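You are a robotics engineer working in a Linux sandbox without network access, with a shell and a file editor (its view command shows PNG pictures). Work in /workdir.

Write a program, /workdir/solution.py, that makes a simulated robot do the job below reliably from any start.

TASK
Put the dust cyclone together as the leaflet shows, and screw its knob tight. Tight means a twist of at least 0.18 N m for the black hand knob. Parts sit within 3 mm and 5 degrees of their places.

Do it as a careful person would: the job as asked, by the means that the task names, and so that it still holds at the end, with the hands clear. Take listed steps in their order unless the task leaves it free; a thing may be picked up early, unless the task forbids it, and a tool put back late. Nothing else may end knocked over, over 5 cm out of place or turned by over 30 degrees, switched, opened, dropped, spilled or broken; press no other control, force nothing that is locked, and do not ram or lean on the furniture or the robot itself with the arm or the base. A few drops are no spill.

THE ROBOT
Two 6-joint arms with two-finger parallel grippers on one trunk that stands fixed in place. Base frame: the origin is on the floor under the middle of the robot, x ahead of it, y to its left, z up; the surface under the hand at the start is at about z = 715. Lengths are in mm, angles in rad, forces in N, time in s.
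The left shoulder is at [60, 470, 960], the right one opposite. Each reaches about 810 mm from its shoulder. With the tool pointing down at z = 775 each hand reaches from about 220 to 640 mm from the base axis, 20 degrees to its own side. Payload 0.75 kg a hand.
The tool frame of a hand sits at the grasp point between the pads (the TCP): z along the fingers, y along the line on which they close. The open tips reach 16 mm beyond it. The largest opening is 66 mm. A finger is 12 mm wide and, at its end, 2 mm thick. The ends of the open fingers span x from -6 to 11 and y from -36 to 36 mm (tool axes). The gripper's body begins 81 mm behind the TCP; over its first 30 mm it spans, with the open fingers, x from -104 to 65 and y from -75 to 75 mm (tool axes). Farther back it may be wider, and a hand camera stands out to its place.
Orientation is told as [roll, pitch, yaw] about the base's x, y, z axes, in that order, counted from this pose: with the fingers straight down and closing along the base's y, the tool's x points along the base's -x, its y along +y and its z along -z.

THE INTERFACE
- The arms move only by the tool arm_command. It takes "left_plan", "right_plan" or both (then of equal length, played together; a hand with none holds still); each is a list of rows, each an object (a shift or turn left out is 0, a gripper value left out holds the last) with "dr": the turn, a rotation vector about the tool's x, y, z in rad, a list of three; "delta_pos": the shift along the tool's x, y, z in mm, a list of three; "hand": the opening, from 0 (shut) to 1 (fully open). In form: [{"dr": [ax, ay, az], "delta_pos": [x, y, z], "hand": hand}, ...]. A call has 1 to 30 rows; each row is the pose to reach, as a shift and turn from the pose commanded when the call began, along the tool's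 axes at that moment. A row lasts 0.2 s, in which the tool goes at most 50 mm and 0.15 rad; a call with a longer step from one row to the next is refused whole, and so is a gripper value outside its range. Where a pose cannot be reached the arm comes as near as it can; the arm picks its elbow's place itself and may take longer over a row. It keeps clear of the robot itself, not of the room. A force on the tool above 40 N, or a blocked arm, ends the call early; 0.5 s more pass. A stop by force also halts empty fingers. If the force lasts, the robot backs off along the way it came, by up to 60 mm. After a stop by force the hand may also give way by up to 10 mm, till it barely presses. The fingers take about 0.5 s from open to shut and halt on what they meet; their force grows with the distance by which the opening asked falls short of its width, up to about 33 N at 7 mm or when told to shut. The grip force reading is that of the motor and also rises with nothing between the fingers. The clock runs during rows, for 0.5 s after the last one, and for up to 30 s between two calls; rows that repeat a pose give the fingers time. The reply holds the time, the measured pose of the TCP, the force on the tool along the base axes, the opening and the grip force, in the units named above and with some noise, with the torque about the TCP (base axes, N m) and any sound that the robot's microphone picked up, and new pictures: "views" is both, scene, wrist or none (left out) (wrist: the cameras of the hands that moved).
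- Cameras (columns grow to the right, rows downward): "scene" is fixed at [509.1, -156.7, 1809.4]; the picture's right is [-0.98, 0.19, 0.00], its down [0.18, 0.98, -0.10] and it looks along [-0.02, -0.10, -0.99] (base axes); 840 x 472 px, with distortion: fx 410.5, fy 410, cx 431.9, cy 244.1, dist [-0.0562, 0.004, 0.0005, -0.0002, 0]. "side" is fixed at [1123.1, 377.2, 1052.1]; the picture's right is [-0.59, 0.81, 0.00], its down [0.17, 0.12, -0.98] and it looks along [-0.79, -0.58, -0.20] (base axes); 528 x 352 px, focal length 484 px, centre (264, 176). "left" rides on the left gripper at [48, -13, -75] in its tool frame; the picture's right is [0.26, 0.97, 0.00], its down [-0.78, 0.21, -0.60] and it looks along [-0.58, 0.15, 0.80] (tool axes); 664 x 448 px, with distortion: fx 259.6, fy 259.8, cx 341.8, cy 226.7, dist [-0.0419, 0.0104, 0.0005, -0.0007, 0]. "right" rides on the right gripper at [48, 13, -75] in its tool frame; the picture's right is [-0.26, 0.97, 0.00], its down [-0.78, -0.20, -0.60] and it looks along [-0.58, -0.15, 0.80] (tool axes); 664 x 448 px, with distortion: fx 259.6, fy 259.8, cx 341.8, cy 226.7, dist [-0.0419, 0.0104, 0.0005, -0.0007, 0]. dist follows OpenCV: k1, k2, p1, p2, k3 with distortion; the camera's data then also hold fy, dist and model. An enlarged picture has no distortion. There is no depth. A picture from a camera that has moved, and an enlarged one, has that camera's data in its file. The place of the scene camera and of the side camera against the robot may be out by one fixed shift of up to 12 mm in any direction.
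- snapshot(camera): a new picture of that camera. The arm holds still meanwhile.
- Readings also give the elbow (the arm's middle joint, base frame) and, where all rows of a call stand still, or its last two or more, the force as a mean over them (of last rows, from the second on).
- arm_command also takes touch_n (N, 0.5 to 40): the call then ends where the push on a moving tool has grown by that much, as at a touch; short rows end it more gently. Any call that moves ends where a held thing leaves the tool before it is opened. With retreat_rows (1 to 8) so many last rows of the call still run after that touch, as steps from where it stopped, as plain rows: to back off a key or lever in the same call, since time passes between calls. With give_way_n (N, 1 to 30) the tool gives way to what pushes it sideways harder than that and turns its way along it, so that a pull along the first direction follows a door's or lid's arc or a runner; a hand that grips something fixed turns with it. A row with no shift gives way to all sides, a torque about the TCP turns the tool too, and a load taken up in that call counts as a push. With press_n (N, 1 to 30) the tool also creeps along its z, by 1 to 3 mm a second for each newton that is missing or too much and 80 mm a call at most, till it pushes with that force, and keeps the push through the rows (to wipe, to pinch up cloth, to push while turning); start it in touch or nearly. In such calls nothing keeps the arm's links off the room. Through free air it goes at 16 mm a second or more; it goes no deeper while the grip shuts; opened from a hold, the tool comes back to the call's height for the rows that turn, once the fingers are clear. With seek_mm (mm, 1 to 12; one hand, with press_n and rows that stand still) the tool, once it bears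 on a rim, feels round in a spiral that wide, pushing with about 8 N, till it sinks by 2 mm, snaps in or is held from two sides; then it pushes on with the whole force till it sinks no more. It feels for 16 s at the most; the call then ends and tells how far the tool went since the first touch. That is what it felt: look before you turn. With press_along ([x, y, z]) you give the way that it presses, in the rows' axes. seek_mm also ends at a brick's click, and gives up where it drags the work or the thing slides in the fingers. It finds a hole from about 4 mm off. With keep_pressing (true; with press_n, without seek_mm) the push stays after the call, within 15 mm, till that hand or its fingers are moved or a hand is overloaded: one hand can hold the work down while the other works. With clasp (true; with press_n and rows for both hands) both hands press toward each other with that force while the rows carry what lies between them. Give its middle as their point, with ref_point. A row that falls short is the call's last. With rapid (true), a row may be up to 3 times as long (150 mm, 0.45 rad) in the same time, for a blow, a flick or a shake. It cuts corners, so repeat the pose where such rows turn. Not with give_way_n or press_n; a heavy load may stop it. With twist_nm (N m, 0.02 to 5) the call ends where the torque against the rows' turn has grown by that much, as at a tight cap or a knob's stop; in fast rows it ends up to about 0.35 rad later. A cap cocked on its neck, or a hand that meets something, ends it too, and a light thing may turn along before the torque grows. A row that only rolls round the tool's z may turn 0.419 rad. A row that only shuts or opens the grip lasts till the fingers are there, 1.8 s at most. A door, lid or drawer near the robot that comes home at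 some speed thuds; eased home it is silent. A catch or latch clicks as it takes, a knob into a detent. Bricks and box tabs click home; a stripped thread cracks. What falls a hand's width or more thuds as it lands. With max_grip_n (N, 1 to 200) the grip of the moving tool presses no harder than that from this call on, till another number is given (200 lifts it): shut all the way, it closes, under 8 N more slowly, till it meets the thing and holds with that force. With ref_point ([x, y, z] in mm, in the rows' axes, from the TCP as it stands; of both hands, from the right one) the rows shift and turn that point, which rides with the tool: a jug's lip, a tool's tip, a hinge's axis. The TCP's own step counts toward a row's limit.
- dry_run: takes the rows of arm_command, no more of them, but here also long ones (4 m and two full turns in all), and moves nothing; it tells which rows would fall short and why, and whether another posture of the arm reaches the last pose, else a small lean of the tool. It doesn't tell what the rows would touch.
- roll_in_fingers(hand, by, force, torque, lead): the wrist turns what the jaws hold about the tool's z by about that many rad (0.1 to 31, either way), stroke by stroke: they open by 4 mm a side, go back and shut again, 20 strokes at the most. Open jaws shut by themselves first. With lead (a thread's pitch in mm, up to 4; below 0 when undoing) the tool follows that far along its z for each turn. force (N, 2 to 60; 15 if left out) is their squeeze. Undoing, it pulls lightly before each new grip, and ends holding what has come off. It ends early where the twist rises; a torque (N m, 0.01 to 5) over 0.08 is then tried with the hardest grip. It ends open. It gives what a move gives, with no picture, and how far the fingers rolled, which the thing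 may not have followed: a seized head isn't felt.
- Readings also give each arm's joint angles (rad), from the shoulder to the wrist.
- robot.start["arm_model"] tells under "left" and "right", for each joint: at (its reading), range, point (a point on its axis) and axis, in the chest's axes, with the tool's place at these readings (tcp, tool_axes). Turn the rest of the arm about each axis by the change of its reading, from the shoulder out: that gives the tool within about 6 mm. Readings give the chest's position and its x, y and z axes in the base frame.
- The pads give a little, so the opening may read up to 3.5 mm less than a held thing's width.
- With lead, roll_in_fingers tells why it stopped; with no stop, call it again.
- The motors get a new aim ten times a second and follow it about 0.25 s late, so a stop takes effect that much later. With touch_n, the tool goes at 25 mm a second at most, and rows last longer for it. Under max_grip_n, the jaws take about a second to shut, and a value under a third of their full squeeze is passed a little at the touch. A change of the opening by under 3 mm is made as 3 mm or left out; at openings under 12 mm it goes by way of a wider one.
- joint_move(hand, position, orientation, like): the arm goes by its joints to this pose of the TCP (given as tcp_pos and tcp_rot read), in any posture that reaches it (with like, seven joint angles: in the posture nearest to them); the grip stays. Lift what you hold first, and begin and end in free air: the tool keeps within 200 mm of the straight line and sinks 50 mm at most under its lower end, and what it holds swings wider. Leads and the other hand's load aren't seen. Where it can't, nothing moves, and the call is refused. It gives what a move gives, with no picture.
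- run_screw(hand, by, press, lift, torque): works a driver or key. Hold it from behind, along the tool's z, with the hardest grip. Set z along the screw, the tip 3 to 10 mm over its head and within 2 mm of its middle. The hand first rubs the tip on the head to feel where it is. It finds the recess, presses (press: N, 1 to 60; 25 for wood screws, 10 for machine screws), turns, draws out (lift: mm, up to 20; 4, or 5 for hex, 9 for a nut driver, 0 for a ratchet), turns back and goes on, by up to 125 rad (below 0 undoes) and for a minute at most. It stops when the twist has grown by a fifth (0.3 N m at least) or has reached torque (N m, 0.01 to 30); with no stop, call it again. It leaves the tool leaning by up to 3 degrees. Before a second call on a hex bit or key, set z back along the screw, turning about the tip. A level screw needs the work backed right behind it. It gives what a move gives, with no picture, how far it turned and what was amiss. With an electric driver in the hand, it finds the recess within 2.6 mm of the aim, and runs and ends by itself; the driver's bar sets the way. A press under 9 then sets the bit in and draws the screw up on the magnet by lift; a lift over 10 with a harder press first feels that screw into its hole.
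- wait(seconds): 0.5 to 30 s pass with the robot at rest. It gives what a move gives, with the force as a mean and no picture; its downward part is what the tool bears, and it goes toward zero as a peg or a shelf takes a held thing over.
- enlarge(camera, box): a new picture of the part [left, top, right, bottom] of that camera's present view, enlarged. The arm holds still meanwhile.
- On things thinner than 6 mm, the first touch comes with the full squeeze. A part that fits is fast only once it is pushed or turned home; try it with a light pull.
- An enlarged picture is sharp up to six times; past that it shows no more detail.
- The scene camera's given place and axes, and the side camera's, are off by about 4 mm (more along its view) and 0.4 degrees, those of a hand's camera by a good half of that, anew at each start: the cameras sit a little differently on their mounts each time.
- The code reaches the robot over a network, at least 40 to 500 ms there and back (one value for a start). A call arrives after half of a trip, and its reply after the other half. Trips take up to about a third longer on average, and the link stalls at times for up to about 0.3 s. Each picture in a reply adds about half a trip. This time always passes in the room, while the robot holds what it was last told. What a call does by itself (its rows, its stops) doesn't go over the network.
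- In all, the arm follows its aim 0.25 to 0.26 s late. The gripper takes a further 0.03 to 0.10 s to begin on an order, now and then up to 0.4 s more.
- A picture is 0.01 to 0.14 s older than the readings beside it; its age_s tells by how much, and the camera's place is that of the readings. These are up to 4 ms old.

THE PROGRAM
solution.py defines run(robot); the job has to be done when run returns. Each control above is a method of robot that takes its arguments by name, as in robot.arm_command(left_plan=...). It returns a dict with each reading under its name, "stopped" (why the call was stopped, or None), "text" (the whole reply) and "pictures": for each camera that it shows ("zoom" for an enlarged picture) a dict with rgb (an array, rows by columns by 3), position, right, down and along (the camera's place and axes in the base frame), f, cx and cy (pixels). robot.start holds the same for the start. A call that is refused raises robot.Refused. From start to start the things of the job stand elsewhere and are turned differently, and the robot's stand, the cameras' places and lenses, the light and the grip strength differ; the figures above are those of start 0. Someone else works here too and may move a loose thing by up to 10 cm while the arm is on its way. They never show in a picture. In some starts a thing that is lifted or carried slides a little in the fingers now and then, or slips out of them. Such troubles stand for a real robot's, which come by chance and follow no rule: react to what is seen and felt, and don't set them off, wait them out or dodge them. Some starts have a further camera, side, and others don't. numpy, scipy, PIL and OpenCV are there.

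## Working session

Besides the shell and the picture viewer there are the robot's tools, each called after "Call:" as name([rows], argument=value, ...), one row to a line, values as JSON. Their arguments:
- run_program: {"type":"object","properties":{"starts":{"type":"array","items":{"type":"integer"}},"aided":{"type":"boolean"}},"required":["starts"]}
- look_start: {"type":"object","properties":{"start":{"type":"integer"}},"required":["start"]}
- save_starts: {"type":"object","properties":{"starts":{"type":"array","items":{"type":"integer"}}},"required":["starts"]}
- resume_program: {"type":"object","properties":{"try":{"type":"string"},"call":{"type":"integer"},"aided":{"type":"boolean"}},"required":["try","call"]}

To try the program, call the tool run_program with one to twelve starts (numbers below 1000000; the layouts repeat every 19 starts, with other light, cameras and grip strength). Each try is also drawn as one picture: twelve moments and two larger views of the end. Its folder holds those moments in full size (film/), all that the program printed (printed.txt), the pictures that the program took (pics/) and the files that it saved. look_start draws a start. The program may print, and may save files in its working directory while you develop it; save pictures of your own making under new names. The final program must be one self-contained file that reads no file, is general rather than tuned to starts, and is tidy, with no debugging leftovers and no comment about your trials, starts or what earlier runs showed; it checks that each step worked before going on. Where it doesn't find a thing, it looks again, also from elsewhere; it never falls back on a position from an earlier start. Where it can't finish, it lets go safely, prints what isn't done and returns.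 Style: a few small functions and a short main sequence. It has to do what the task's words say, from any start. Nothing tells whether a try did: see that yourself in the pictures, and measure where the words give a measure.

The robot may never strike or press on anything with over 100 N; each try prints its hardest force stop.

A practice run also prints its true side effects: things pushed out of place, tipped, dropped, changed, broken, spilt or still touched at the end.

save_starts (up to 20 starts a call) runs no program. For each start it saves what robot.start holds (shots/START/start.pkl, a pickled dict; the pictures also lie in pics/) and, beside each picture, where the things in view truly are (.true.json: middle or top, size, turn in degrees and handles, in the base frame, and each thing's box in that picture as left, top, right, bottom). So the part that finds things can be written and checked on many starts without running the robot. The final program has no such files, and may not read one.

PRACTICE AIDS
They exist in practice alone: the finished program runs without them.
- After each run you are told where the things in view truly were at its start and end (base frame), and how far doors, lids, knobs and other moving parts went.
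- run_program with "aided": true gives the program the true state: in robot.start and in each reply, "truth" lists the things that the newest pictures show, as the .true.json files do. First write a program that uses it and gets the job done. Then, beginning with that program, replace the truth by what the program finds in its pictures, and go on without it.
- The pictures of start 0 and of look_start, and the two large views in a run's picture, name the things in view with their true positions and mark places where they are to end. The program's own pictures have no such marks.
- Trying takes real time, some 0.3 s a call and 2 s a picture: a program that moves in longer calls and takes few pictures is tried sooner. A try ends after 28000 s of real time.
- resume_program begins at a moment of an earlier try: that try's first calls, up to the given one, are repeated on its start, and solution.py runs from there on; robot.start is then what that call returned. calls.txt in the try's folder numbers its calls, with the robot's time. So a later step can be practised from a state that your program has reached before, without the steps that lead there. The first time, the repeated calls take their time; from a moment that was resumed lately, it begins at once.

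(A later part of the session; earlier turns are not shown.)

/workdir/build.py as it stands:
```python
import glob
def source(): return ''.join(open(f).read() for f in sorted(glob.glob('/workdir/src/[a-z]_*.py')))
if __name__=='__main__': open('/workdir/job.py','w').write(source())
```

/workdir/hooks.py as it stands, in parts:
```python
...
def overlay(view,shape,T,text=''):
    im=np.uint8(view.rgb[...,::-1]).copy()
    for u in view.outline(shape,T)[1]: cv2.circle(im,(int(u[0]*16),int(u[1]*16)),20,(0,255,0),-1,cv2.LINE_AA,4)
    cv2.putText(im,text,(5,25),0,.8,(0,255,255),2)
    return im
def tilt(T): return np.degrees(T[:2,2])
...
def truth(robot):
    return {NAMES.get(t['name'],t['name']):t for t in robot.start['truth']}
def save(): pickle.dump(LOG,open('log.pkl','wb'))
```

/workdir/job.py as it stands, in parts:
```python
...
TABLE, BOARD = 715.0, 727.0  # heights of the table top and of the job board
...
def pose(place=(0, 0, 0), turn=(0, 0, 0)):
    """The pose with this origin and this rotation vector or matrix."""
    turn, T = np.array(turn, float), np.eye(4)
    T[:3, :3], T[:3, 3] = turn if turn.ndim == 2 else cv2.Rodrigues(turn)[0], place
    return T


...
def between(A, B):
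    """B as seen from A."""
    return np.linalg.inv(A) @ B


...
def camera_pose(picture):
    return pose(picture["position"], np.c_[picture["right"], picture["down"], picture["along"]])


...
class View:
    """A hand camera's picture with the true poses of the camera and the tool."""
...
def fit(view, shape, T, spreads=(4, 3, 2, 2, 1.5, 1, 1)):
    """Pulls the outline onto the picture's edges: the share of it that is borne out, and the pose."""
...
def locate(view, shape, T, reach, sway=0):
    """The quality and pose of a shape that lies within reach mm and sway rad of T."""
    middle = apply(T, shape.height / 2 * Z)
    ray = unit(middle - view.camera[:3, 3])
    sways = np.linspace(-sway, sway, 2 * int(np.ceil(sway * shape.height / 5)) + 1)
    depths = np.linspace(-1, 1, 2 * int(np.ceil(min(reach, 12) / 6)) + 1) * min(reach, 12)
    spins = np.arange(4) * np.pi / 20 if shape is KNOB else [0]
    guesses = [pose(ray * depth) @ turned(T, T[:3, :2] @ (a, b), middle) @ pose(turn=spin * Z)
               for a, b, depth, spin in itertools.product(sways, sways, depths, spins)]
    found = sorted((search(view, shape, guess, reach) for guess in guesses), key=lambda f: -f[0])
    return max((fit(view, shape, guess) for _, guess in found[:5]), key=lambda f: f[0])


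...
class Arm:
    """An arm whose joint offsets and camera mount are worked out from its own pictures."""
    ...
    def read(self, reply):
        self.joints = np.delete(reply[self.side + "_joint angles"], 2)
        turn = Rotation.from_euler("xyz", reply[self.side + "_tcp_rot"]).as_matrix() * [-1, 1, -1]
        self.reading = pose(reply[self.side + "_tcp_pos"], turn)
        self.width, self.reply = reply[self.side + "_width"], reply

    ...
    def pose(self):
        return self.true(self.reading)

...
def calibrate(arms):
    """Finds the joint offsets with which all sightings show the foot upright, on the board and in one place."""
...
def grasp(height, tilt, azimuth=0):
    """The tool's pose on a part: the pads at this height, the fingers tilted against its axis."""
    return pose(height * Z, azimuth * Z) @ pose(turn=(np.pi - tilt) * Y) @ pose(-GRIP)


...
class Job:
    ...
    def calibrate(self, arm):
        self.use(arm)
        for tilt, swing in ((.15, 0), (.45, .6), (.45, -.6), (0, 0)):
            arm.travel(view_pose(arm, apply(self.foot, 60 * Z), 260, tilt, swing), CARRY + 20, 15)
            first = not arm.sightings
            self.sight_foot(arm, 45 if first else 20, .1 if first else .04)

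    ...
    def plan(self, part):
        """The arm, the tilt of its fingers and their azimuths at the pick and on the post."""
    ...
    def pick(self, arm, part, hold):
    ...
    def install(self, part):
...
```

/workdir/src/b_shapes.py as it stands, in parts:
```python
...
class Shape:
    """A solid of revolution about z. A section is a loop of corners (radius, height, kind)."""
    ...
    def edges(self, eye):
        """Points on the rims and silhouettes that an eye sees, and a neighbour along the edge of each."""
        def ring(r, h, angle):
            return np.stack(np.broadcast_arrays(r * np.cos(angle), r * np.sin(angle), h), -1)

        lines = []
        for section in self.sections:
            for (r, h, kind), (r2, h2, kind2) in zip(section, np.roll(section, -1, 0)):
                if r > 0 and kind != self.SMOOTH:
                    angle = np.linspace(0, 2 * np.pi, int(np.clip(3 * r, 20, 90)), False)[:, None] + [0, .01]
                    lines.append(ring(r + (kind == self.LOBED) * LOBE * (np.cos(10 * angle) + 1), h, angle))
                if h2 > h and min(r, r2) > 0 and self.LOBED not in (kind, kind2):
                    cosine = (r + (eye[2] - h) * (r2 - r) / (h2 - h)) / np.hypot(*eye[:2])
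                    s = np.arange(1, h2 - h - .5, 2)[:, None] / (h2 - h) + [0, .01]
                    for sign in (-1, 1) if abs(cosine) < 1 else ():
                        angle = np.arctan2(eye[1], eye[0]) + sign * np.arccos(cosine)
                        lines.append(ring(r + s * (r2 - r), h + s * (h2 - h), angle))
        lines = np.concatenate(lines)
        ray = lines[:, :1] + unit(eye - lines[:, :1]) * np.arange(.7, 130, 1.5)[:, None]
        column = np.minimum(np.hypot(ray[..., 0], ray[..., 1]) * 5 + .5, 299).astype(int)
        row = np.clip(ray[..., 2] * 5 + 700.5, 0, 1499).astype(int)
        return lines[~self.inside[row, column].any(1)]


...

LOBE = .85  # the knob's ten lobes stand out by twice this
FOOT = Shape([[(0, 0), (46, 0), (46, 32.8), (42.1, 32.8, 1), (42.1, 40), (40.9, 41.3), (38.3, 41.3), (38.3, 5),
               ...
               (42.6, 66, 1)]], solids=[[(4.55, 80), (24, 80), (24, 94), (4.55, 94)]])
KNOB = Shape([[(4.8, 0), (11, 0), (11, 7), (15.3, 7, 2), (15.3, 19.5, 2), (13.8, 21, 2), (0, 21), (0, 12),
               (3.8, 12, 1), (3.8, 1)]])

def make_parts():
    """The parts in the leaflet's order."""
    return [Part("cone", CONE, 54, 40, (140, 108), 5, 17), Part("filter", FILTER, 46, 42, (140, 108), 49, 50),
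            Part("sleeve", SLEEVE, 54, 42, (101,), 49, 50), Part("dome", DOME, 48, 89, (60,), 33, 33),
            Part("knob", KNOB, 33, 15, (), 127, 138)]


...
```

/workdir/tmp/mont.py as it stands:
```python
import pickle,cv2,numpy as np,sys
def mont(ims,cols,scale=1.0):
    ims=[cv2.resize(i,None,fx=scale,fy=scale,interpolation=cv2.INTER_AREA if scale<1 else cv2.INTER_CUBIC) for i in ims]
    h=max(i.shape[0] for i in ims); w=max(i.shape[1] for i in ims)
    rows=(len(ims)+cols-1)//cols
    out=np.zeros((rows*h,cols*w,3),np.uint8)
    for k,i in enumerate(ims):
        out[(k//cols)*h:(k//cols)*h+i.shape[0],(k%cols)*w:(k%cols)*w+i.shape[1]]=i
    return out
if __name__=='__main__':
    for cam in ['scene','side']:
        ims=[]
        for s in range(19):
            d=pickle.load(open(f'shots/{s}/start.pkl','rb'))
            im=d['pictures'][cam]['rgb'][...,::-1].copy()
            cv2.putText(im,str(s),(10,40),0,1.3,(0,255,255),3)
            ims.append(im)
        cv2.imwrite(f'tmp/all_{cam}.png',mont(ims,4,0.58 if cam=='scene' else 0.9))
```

View /workdir/tmp/a.png

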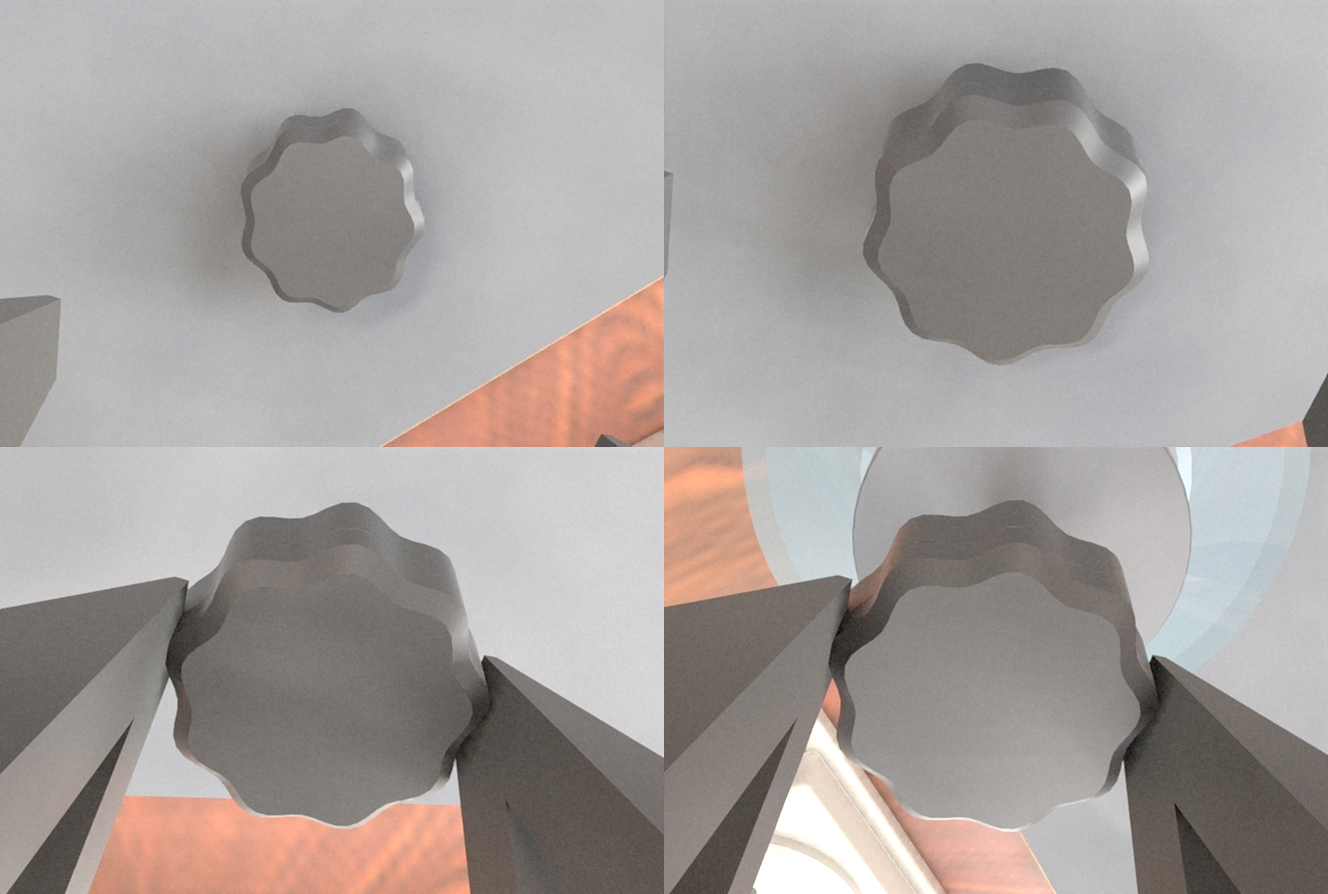

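```bash
cd /workdir && sed -i 's/np.cos(10 \* angle) + 1)/np.cos(9 * angle))/; s/int(np.clip(3 \* r, 20, 90))/int(np.clip(3 * r, 20, 90)) * (1 + (kind == self.LOBED))/' src/b_shapes.py && sed -i 's/spins = np.arange(4) \* np.pi \/ 20 if/spins = np.radians(np.arange(0, 40, 8)) if/' src/c_vision.py && python3 build.py && cat > tmp/knobfit.py <<'E'
import sys,pickle; sys.path[:0]=['/workdir','/workdir/tmp']
import job,hooks
from job import *
from mont import mont
from scipy.optimize import minimize
L=[e for e in pickle.load(open('runs/009_start17/log.pkl','rb')) if e['name']=='knob']
V=[View(e['lens'],e['camera'],e['tool'],w) for e,w in zip(L,(66,66,32.4,32.4,32.4))]
def mk(p):
    rt,rs,h1,h0,a=p; job.LOBE=a
    job.KNOB=Shape([[(4.8,0),(11,0),(11,h0,1),(rs,h0,2),(rs,h1,2),(rt,21,2),(0,21),(0,12),(3.8,12,1),(3.8,1)]]); return job.KNOB
p=np.array([14.6,16.3,18.5,8,.7])
K=mk(p); Ts=[]
for e,v in zip(L,V):
    q,T=locate(v,K,e['T0'] if e['n']!=33 else pose([381,136,724]),8); Ts.append(T); print(q,T[:3,3],hooks.tilt(T))
def score(p,keep=False):
    K=mk(p); s=0
    for i,v in enumerate(V):
        q,T=fit(v,K,Ts[i],(2,1.5,1)); s+=q
        if keep: Ts[i]=T
    return s/len(V)
for it in range(4):
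    for j,st in enumerate([.15,.15,.4,.5,.06]):
        if j==1: continue
        c=[]
        for k in range(-4,5):
            d=p.copy(); d[j]+=k*st/(1+it/2); d[1]=17-d[4]; c.append((score(d),tuple(d)))
        s,p=max(c); p=np.array(p); score(p,True)
    print(s,p)
K=mk(p)
for v,T in zip(V,Ts): print(fit(v,K,T)[0],T[:3,3],hooks.tilt(T),between(v.tool,T)[:3,3])
ims=[]
for v,T in zip(V,Ts):
    v.rgb=np.clip((v.rgb/255)**.6*330,0,255); ims.append(hooks.overlay(v,K,T))
cv2.imwrite('tmp/a.png',mont(ims[:4],2))
E
python3 tmp/knobfit.py
```

```text
0.3589937703393959 [382.53 135.14 723.62] [ 1.55 -0.09]
0.36205817901004617 [378.4  137.57 732.22] [ 0.08 -0.06]
0.39042368808634115 [383.14 138.23 760.18] [ 0.23 -0.46]
0.4187384357877654 [376.34 -21.32 875.54] [-1.1  -0.19]
0.31179271164223643 [377.95 -23.42 863.35] [-1.33  1.05]
0.43674377644395684 [14.45 16.3  19.3   7.    0.7 ]
0.5031474910973142 [14.45 16.26 19.3   7.    0.74]
0.5030905896307066 [14.45 16.26 19.3   7.    0.74]
0.5103347340051485 [14.45 16.28 19.3   7.    0.72]
0.571195344668934 [383.11 135.01 721.94] [ 0.33 -0.45] [  6.22  -0.88 100.75]
0.3451594995296467 [377.98 137.76 733.24] [ 0.04 -0.06] [ 5.34 -1.09 47.57]
0.5363639918847302 [382.55 138.24 761.08] [ 0.37 -0.54] [ 0.61  0.66 30.63]
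0.5489187869592638 [376.12 -21.8  876.39] [-1.17 -0.15] [ 0.57  0.66 30.63]
0.5532518232715135 [378.4  -22.32 861.9 ] [-1.92 -0.3 ] [ 0.57  0.67 30.63]
```

View /workdir/tmp/a.png

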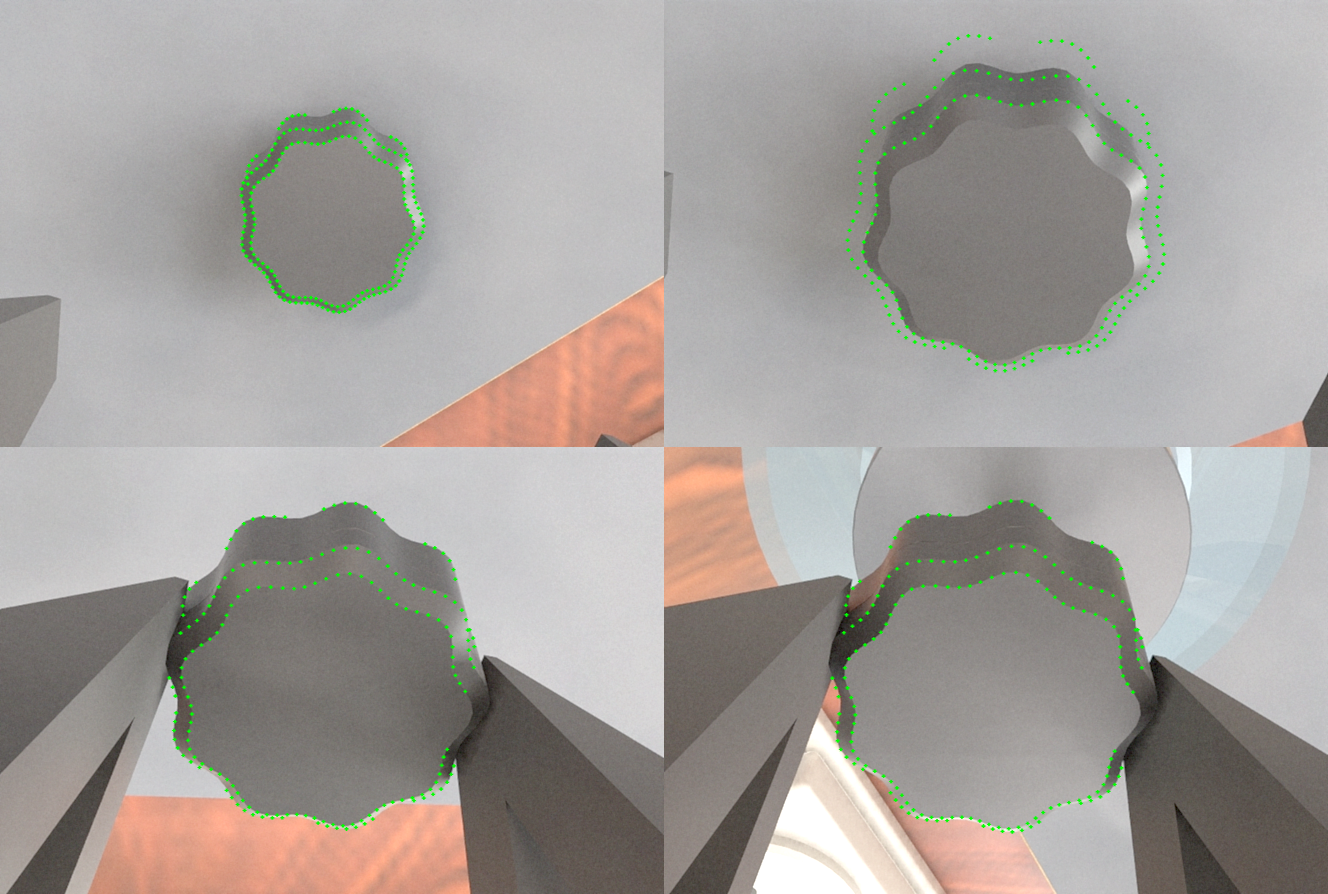

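```bash
cd /workdir && python3 - <<'E'
import pickle,cv2,numpy as np,sys
sys.path.insert(0,'tmp'); from mont import mont
L=pickle.load(open('runs/004_start16/log.pkl','rb'))
print(len(L),L[0].keys() if isinstance(L[0],dict) else type(L[0]))
ims=[]
for e in L:
    tag=e.get('tag') or e.get('name')
    if 'knob' in str(tag):
        im=e['z']['rgb'][...,::-1].astype(np.float32); print(tag,im.shape,e['z']['f'])
        ims.append(np.uint8(np.clip((im/255)**.6*300,0,255)))
cv2.imwrite('tmp/a.png',mont(ims,2,1))
E
```

```text
16 dict_keys(['tag', 'cp', 'cR', 'r', 'pic', 'z', 'T'])
('left', 'black hand knob', 5) (447, 664, 3) 1526.0
('left', 'black hand knob', 45) (447, 664, 3) 2108.4
('side', 'black hand knob', 0) (352, 528, 3) 2836.9
```

View /workdir/tmp/a.png

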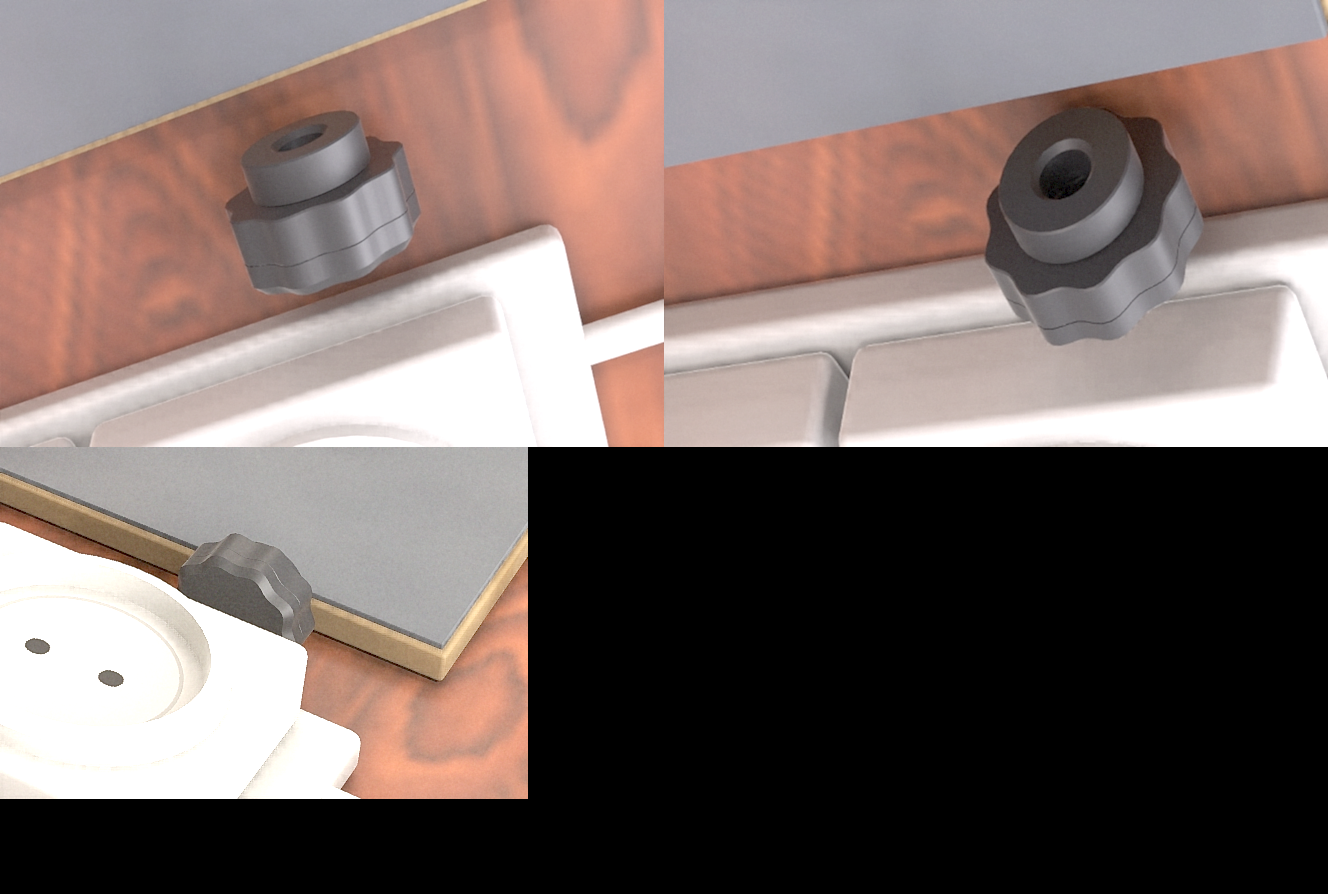

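```bash
cd /workdir && cat > tmp/knobfit.py <<'E'
import sys,pickle; sys.path[:0]=['/workdir','/workdir/tmp']
import job,hooks
from job import *
from mont import mont
L=[e for e in pickle.load(open('runs/009_start17/log.pkl','rb')) if e['name']=='knob']
V=[View(e['lens'],e['camera'],e['tool'],w) for e,w in zip(L,(66,66,32.4,32.4,32.4))]
def mk(p):
    rt,rs,h1,h0,a,rh,rc,rb,hc=p; job.LOBE=a
    job.KNOB=Shape([[(rc,0),(rh,0),(rh,h0),(rs,h0,2),(rs,h1,2),(rt,21,2),(0,21),(0,15),(rb,15,1),(rb,hc)]]); return job.KNOB
p=np.array([14.45,16.28,19.3,7,.72,11,5.2,4.2,1])
K=mk(p); Ts=[]
for e,v in zip(L,V):
    q,T=locate(v,K,e['T0'] if e['n']>34 else pose([383,135,723]),4); Ts.append(T); print(q,T[:3,3],hooks.tilt(T))
for e in pickle.load(open('runs/004_start16/log.pkl','rb')):
    if 'knob' in e['tag'][1] and e['tag'][0]=='left':
        v=View(e['z'],camera_pose(e['z']),np.eye(4)); V.append(v)
        q,T=max((locate(v,K,pose([549,155,732+dz],np.pi/2*Y)@pose(turn=(a,b,0)),25) for a in(-.1,0,.1) for b in (-.1,0,.1) for dz in (0,)),key=lambda f:f[0]); Ts.append(T); print(q,T)
def score(p,keep=False):
    K=mk(p); s=0
    for i,v in enumerate(V):
        q,T=fit(v,K,Ts[i],(2,1.5,1)); s+=q*(1 if i<5 else 2)
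        if keep: Ts[i]=T
    return s/9
for it in range(4):
    for j,st in enumerate([.1,.15,.2,.25,.04,.2,.2,.2,.2]):
        if j==1: continue
        c=[]
        for k in range(-4,5):
            d=p.copy(); d[j]+=k*st/(1+it/2); d[1]=17-d[4]; c.append((score(d),tuple(d)))
        s,p=max(c); p=np.array(p); score(p,True)
    print(s,p)
K=mk(p)
for v,T in zip(V,Ts): print(fit(v,K,T)[0],T[:3,3],hooks.tilt(T),between(v.tool,T)[:3,3])
ims=[]
for v,T in zip(V,Ts):
    v.rgb=np.clip((v.rgb/255)**.6*330,0,255); ims.append(hooks.overlay(v,K,T))
cv2.imwrite('tmp/a.png',mont(ims[1:3]+ims[5:],2))
E
python3 tmp/knobfit.py
```

```text
0.5752190082608872 [383.11 135.01 721.94] [ 0.34 -0.46]
0.48046207203692104 [383.32 135.43 722.38] [ 0.2  -0.42]
0.541298332598559 [382.55 138.24 761.08] [ 0.38 -0.54]
0.558526318205867 [376.12 -21.81 876.4 ] [-1.17 -0.14]
0.5594171502596714 [378.4  -22.33 861.91] [-1.92 -0.29]
0.3380126543012499 [[ -0.03   0.     1.   541.39]
 [ -0.02   1.    -0.   151.87]
 [ -1.    -0.02  -0.03 731.55]
 [  0.     0.     0.     1.  ]]
0.3838816399300372 [[ -0.01  -0.05   1.   554.47]
 [  0.01   1.     0.05 164.13]
 [ -1.     0.01  -0.01 722.91]
 [  0.     0.     0.     1.  ]]
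0.4738203250067305 [14.45 16.28 19.3   7.    0.72 11.    5.6   4.4   1.  ]
0.4753366175530873 [14.45 16.28 19.3   7.    0.72 11.    5.47  4.4   1.  ]
0.47667503003557826 [14.45 16.26 19.3   7.    0.74 11.    5.47  4.4   1.  ]
0.477713558099066 [14.45 16.28 19.3   7.    0.72 11.    5.47  4.4   1.  ]
0.5792571481405618 [383.11 135.01 721.96] [ 0.33 -0.47] [  6.23  -0.88 100.73]
0.47772015012873853 [383.29 135.43 722.41] [ 0.23 -0.43] [-0.1   0.47 58.48]
0.5411188744365037 [382.54 138.24 761.09] [ 0.39 -0.55] [ 0.63  0.66 30.61]
0.5627406314290765 [376.11 -21.82 876.41] [-1.16 -0.13] [ 0.58  0.66 30.61]
0.561192651861964 [378.39 -22.34 861.92] [-1.91 -0.28] [ 0.58  0.67 30.61]
0.3153975420439551 [541.41 151.9  731.54] [57.27 -0.19] [541.41 151.9  731.54]
0.45464647348115084 [554.25 164.19 723.13] [57.23  2.75] [554.25 164.19 723.13]
```

View /workdir/tmp/a.png

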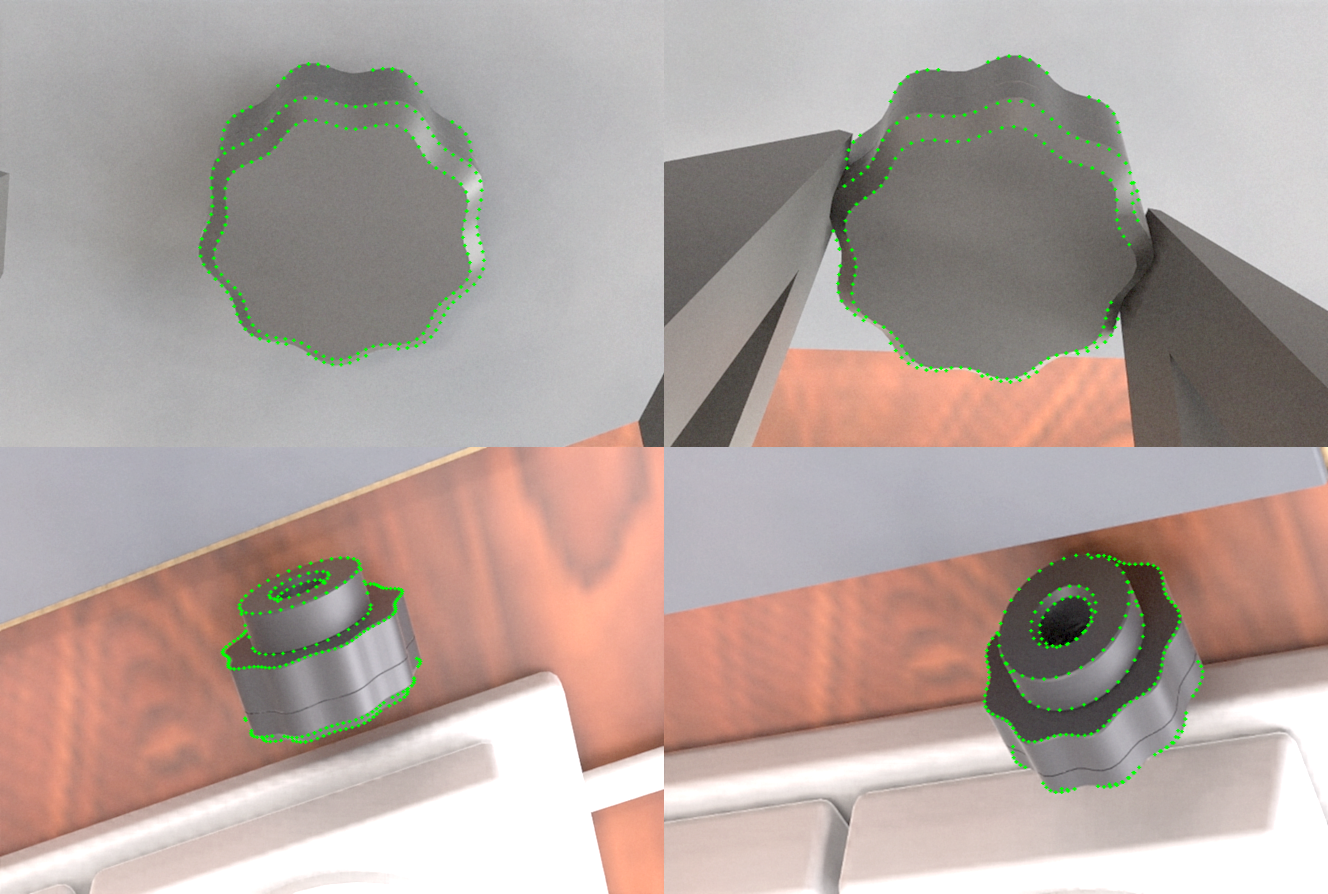

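```bash
cd /workdir && head -8 runs/009_start17/calls.txt | cut -c1-200; tail -3 runs/009_start17/calls.txt | cut -c1-200
python3 - <<'E'
p='/workdir/src/b_shapes.py'; s=open(p).read()
a=s.index('KNOB = Shape'); b=s.index('\n\n\ndef make_parts')
s=s[:a]+'''KNOB = Shape([[(5.45, 0), (11, 0), (11, 6.8), (16.15, 6.8, 2), (16.15, 18.9, 2), (14.35, 20.6, 2), (0, 20.6), (0, 15),
               (4.4, 15, 1), (4.4, 1)]])'''+s[b:]
s=s.replace("LOBE = .85  # the knob's ten lobes stand out by twice this","LOBE = .72  # the knob's nine lobes stand out by twice this")
open(p,'w').write(s)
E
cat >> hooks.py <<'E'
class Counted:
    def __init__(s,robot,n=0): s._r=robot; s.n=n; s.start=robot.start; s.Refused=robot.Refused
    def __getattr__(s,k):
        f=getattr(s._r,k)
        def g(**a):
            s.n+=1; return f(**a)
        return g
def checkpoint(J,tag,extra=None):
    st=dict(n=J.robot.n,foot=J.foot,loose={p.name:p.pose for p in J.loose},parked=[a.side for a in J.parked],extra=extra,
            arms=[{k:v for k,v in a.__dict__.items() if k not in('robot',)} for a in J.arms],
            rest={k:v for k,v in J.__dict__.items() if k not in('robot','arms','loose','seated','parked','foot')})
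    for a in st['arms']: a['reply']={k:v for k,v in a['reply'].items() if k!='pictures'}
    pickle.dump(st,open(f'cp_{tag}.pkl','wb')); print('CHECKPOINT',tag,'call',J.robot.n)
def restore(robot,path):
    import glob
    st=pickle.load(open(glob.glob('/workdir/runs/'+path)[0],'rb'))
    J=Job.__new__(Job); J.robot=Counted(robot,st['n']); J.arms=[]; J.__dict__.update(st['rest'])
    for d in st['arms']:
        a=Arm.__new__(Arm); a.__dict__.update(d); a.robot=J.robot; J.arms.append(a)
    ps=make_parts(); J.loose=[p for p in ps if p.name in st['loose']]; J.seated=[p for p in ps if p not in J.loose]
    for p in J.loose: p.pose=st['loose'][p.name]
    J.foot=st['foot']; J.parked={a for a in J.arms if a.side in st['parked']}
    return J,st['extra']
E
cat > solution.py <<'E'
import sys,os,time; sys.path.insert(0,'/workdir')
import hooks
from job import *
def run(robot):
    hooks.install()
    J=Job(hooks.Counted(robot)); th=hooks.truth(robot)
    J.foot=pose(np.r_[np.add(th['foot']['centre'][:2],[19.5,0]),BOARD])
    for p in J.loose: p.pose=pose(np.array(th[p.name]['centre'])-(p.shape.height/2+3)*Z)
    try:
        for arm in J.arms: J.calibrate(arm)
        for p in list(J.loose):
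            hooks.checkpoint(J,p.name)
            if p.name=='knob': break
            J.install(p)
        arm, tilt, there, here = J.plan(p)
        held=J.pick(arm,p,grasp(p.grip_height,tilt,there))
        hooks.checkpoint(J,'held',(held,here,J.arms.index(arm)))
    finally: hooks.save()
E
python3 build.py
```

```text
1 4.6 s arm_command
2 5.8 s arm_command
3 9.7 s arm_command
4 10.9 s arm_command
5 11.2 s enlarge
6 18.6 s arm_command
7 19.8 s arm_command
8 21.0 s arm_command
213 382.0 s enlarge
214 383.6 s arm_command
215 383.9 s enlarge
```

Call:
run_program(starts=[17,7], aided=true)

```text
start 17: the program ran to its end; ended at 372 s after 208 calls; force stops 0; side effects: cy knob is still touched; picture: runs/010_start17/film.png
truly, at the start (base frame, mm): orange cone middle [410.0, 70.0, 749.0], turned 94.0 degrees; pleated filter middle [335.0, 213.0, 753.0], turned 10.0 degrees; mesh sleeve middle [395.0, -120.0, 753.0], turned 4.0 degrees; clear dome middle [365.0, -225.0, 774.0], turned -90.0 degrees; black hand knob middle [384.0, 135.0, 737.0], turned -119.0 degrees; cyclone foot middle [354.0, -20.0, 797.0], turned -90.0 degrees; grey job board middle [335.0, -20.0, 729.0], turned -90.0 degrees; black hand vacuum plug middle [545.0, -50.0, 734.0], turned -25.0 degrees; hand vacuum cord middle [526.0, -325.0, 721.0]; grit crumb middle [626.0, 61.0, 718.0], turned -130.0 degrees; steel parts dish middle [650.0, 225.0, 723.0], turned 94.0 degrees
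truly, at the end (base frame, mm): orange cone middle [374.0, -20.0, 755.0], turned 82.0 degrees; pleated filter middle [375.0, -20.0, 803.0], turned 71.0 degrees; mesh sleeve middle [375.0, -20.0, 803.0], turned -7.0 degrees; clear dome middle [374.0, -20.0, 808.0], turned -9.0 degrees; black hand knob middle [384.0, 134.0, 776.0], turned -118.0 degrees; cyclone foot middle [355.0, -20.0, 797.0], turned -91.0 degrees; grey job board middle [335.0, -20.0, 729.0], turned -90.0 degrees; black hand vacuum plug middle [545.0, -50.0, 734.0], turned -25.0 degrees; grit crumb middle [627.0, 75.0, 718.0], turned 71.0 degrees; grit crumb middle [626.0, 61.0, 718.0], turned -130.0 degrees; grit crumb middle [628.0, 34.0, 718.0], turned 107.0 degrees; steel parts dish middle [650.0, 225.0, 723.0], turned 94.0 degrees; cyclone leaflet middle [342.0, -550.0, 848.0], turned -96.0 degrees; hand vacuum cord middle [526.0, -325.0, 721.0]; hand vacuum switch middle [711.0, -350.0, 864.0], turned to -11.0 degrees (shut -11.0, open 11.0); silver hand vacuum middle [634.0, -343.0, 797.0], turned 85.0 degrees
truly, parts that move: hand vacuum switch turns from -11 (shut) to 11 (open) degrees: -11 at the start, -11 to -11 on the way, -11 at the end; dust cup release button slides from 0 (shut) to 3 (open) mm: -0 at the start, -0 to -0 on the way, -0 at the end; fan rotor turns from 0 (shut) to 360 (open) degrees: -0 at the start, -0 to -0 on the way, -0 at the end
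ate dome q=0.49 at [ 365.2  -226.95  724.62] tilt [0.05 0.35] moved [-0.46  0.01  0.14] in tool [ 20.07   0.14 123.69] 0.1s
  move right to [ 365.83 -226.67  823.88] within 1.5 miss 1.2 [1.12 0.12 0.85] calls 3 t 311.2
  fingers (0, 20) 47.3 18.9 t 313.1
  move right to [ 366.43 -226.76  864.95] within 10 miss 1.6 [-1.43  0.23 -1.42] calls 1 t 314.9
  [29] locate dome q=0.51 at [ 363.58 -226.99  763.13] tilt [0.58 0.62] moved [ 0.37  0.13 -0.05] in tool [18.38 -0.03 98.67] 0.1s
  move right to [ 365.11 -226.49  999.69] within 15 miss 2.6 [-2.29 -0.4  -2.28] calls 1 t 317.4
  move right to [375.46 -20.11 984.69] within 4 miss 2.0 [1.97 0.03 0.33] calls 2 t 326.2
  [30] locate dome q=0.47 at [377.17 -21.46 884.13] tilt [-0.33  0.07] moved [-0.12 -0.09 -0.04] in tool [18.53  0.   98.69] 0.1s
  move right to [375.44 -20.1  890.74] within 1 miss 0.3 [ 0.2  -0.12 -0.36] calls 4 t 334.3
narrow 60 [ 2.25 -0.   52.48]
down [ 0.92  0.4  34.74]
  [31] locate dome q=0.52 at [375.3  -21.1  758.76] tilt [ 0.09 -0.05] moved [-0.39 -0.43  0.02] in tool [19.09  0.02 98.56] 0.1s
  fingers (56,) 56.3 0.0 t 340.6
  move right to [376.33 -19.49 916.98] within 8 miss 1.5 [-0.52 -1.25 -1.07] calls 1 t 343.0
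  fingers (66.0,) 66.1 0.0 t 344.5
  move right to [336.03 -66.31 936.  ] within 15 miss 1.5 [-1.05  0.03  2.22] calls 1 t 348.9
  [32] locate stack q=0.28 at [375.07 -21.79 724.93] tilt [0.19 0.31] moved [ 0.41 -0.85  0.6 ] in tool [ 18.93  -7.25 220.88] 0.4s
CHECKPOINT knob call 196
  move right to [334.92 -66.37 982.  ] within 15 miss 2.6 [-1.69 -1.95 -0.08] calls 1 t 351.2
  move right to [ 390.2 -380.  1069.8] within 30 miss 3.0 [-0.13 -2.98 -0.89] calls 1 t 356.4
  move left to [385.54 133.16 818.7 ] within 4 miss 2.2 [-0.93 -1.99  0.07] calls 1 t 362.1
  [33] locate knob q=0.58 at [384.57 134.84 723.47] tilt [ 0.32 -0.44] moved [ 0.57 -0.16 -0.23] in tool [ 3.63  2.7  94.09] 0.1s
  move left to [386.75 132.95 776.44] within 2 miss 1.7 [-1.42  0.22 -1.8 ] calls 1 t 364.2
  [34] locate knob q=0.47 at [384.46 135.45 723.7 ] tilt [ 0.34 -0.35] moved [-0.11  0.61  0.23] in tool [ 2.1   1.31 50.6 ] 0.1s
  move left to [386.5  133.82 748.67] within 1.5 miss 1.5 [-1.36 -0.34 -0.96] calls 1 t 366.3
  fingers (0, 20) 32.6 17.5 t 368.9
  move left to [385.39 133.44 786.31] within 10 miss 1.0 [-0.15  0.1  -1.98] calls 1 t 370.9
  [35] locate knob q=0.45 at [384.28 134.44 762.56] tilt [ 0.49 -0.17] moved [-0.87 -0.35  0.48] in tool [ 2.17  0.26 22.16] 0.1s
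CHECKPOINT held call 208

start 7: the program ran to its end; ended at 314 s after 193 calls; force stops 0; side effects: cy knob is still touched; picture: runs/010_start7/film.png
truly, at the start (base frame, mm): orange cone middle [307.0, 172.0, 749.0], turned -109.0 degrees; pleated filter middle [319.0, 258.0, 753.0], turned 178.0 degrees; mesh sleeve middle [261.0, -158.0, 753.0], turned -162.0 degrees; clear dome middle [407.0, -99.0, 774.0], turned 172.0 degrees; black hand knob middle [411.0, 172.0, 737.0], turned 158.0 degrees; cyclone foot middle [354.0, 30.0, 797.0], turned -90.0 degrees; grey job board middle [335.0, 30.0, 729.0], turned -90.0 degrees; black hand vacuum plug middle [545.0, 0.0, 734.0], turned -25.0 degrees; hand vacuum cord middle [526.0, -275.0, 721.0]; grit crumb middle [626.0, 111.0, 718.0], turned -130.0 degrees; grit crumb middle [651.0, 82.0, 717.0], turned 18.0 degrees; grit crumb by the sockets middle [582.0, 285.0, 718.0], turned -58.0 degrees; grit crumb by the sockets middle [589.0, 223.0, 718.0], turned 22.0 degrees; silver hand vacuum middle [634.0, -293.0, 797.0], turned 85.0 degrees
truly, at the end (base frame, mm): orange cone middle [373.0, 29.0, 755.0], turned -113.0 degrees; pleated filter middle [373.0, 29.0, 803.0], turned 157.0 degrees; mesh sleeve middle [373.0, 29.0, 803.0], turned 59.0 degrees; clear dome middle [371.0, 25.0, 819.0], turned -161.0 degrees; black hand knob middle [412.0, 173.0, 776.0], turned 157.0 degrees; cyclone foot middle [354.0, 29.0, 797.0], turned -92.0 degrees; grey job board middle [335.0, 30.0, 729.0], turned -90.0 degrees; grit crumb by the sockets middle [589.0, 223.0, 718.0], turned 22.0 degrees; grit crumb by the sockets middle [582.0, 285.0, 718.0], turned -58.0 degrees; black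 hand vacuum plug middle [545.0, 0.0, 734.0], turned -25.0 degrees; grit crumb middle [627.0, 125.0, 718.0], turned 71.0 degrees; grit crumb middle [626.0, 111.0, 718.0], turned -130.0 degrees; grit crumb middle [628.0, 84.0, 718.0], turned 107.0 degrees; grit crumb middle [651.0, 82.0, 717.0], turned 18.0 degrees; steel parts dish middle [650.0, 275.0, 723.0], turned 94.0 degrees; cyclone leaflet middle [338.0, -483.0, 848.0], turned -87.0 degrees
truly, parts that move: hand vacuum switch turns from -11 (shut) to 11 (open) degrees: -11 at the start, -11 to -11 on the way, -11 at the end; fan speed knob turns from 0 (shut) to 100 (open) degrees: 0 at the start, 0 to 0 on the way, 0 at the end; fan rotor turns from 0 (shut) to 360 (open) degrees: -0 at the start, -0 to -0 on the way, -0 at the end; dust cup release button slides from 0 (shut) to 3 (open) mm: -0 at the start, -0 to -0 on the way, -0 at the end
1 t 251.9
  [28] locate dome q=0.50 at [409.55 -96.85 725.57] tilt [0.03 0.08] moved [-0.07 -0.13 -0.06] in tool [ 26.36   0.48 125.22] 0.1s
  move right to [409.36 -96.84 824.86] within 1.5 miss 1.1 [0.46 0.59 1.56] calls 1 t 253.6
  fingers (0, 20) 47.1 17.8 t 255.4
  move right to [410.9  -95.69 866.32] within 10 miss 2.6 [-1.78 -0.76 -3.35] calls 1 t 257.3
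  [29] locate dome q=0.54 at [407.96 -97.15 762.19] tilt [0.16 0.02] moved [1.03 0.79 0.01] in tool [26.74 -0.36 97.1 ] 0.1s
  move right to [ 409.24  -96.42 1001.08] within 15 miss 2.8 [-2.49 -0.24 -2.48] calls 1 t 259.3
  move right to [376.2   33.83 986.08] within 4 miss 1.6 [0.69 1.35 0.93] calls 1 t 264.4
  [30] locate dome q=0.44 at [376.57  33.99 886.16] tilt [-0.09 -0.08] moved [0.02 0.01 0.18] in tool [26.68 -0.37 96.94] 0.1s
  move right to [376.18  33.85 891.9 ] within 1 miss 13.2 [ -5.63  -8.43 -17.03] calls 12 t 279.6
narrow 60 [-3.4  -8.37 41.84]
down [ 0.25 -2.3  40.42]
  [31] locate dome q=0.13 at [376.34  30.03 766.94] tilt [-0.45  0.74] moved [ 0.16 -0.24  1.48] in tool [26.43 -0.63 95.47] 0.1s
  fingers (56,) 56.2 0.2 t 284.2
  move right to [376.86  30.81 922.76] within 8 miss 5.0 [-1.19 -0.82 -9.55] calls 2 t 288.1
  fingers (66.0,) 65.5 0.1 t 289.3
  move right to [335.29 -22.27 944.58] within 15 miss 0.9 [ 0.14 -0.16  1.74] calls 1 t 293.3
  [32] locate stack q=0.17 at [375.24  30.79 726.79] tilt [-0.07 -0.24] moved [-0.21 -1.79  1.42] in tool [ 14.45  -4.68 228.47] 0.4s
CHECKPOINT knob call 180
  move right to [335.39 -22.51 982.  ] within 15 miss 2.2 [-1.38 -1.54  1.55] calls 1 t 295.1
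  move right to [ 390.1 -379.9 1070.1] within 30 miss 3.5 [-1.23 -3.13 -2.22] calls 1 t 300.4
  move left to [412.54 170.16 818.7 ] within 4 miss 3.3 [ 3.01 -0.8   2.09] calls 1 t 305.6
  [33] locate knob q=0.61 at [412.24 175.   725.16] tilt [ 0.61 -0.3 ] moved [1.24 3.   1.46] in tool [ 6.73  0.34 94.87] 0.2s
  move left to [414.62 173.14 778.13] within 2 miss 1.3 [ 0.86 -0.67  1.41] calls 2 t 308.3
  [34] locate knob q=0.48 at [412.58 175.21 725.51] tilt [ 0.54 -0.33] moved [0.34 0.21 0.35] in tool [ 2.59  0.04 54.07] 0.1s
  move left to [414.63 173.49 750.48] within 1.5 miss 1.0 [0.36 0.89 0.65] calls 1 t 310.0
  fingers (0, 20) 32.5 18.1 t 312.2
  move left to [415.81 174.81 789.9 ] within 10 miss 0.8 [-0.11 -0.23 -1.47] calls 1 t 314.0
  [35] locate knob q=0.46 at [413.87 176.47 764.36] tilt [ 0.31 -0.66] moved [ 1.65  1.11 -0.21] in tool [ 1.93 -0.03 24.63] 0.1s
CHECKPOINT held call 193
```

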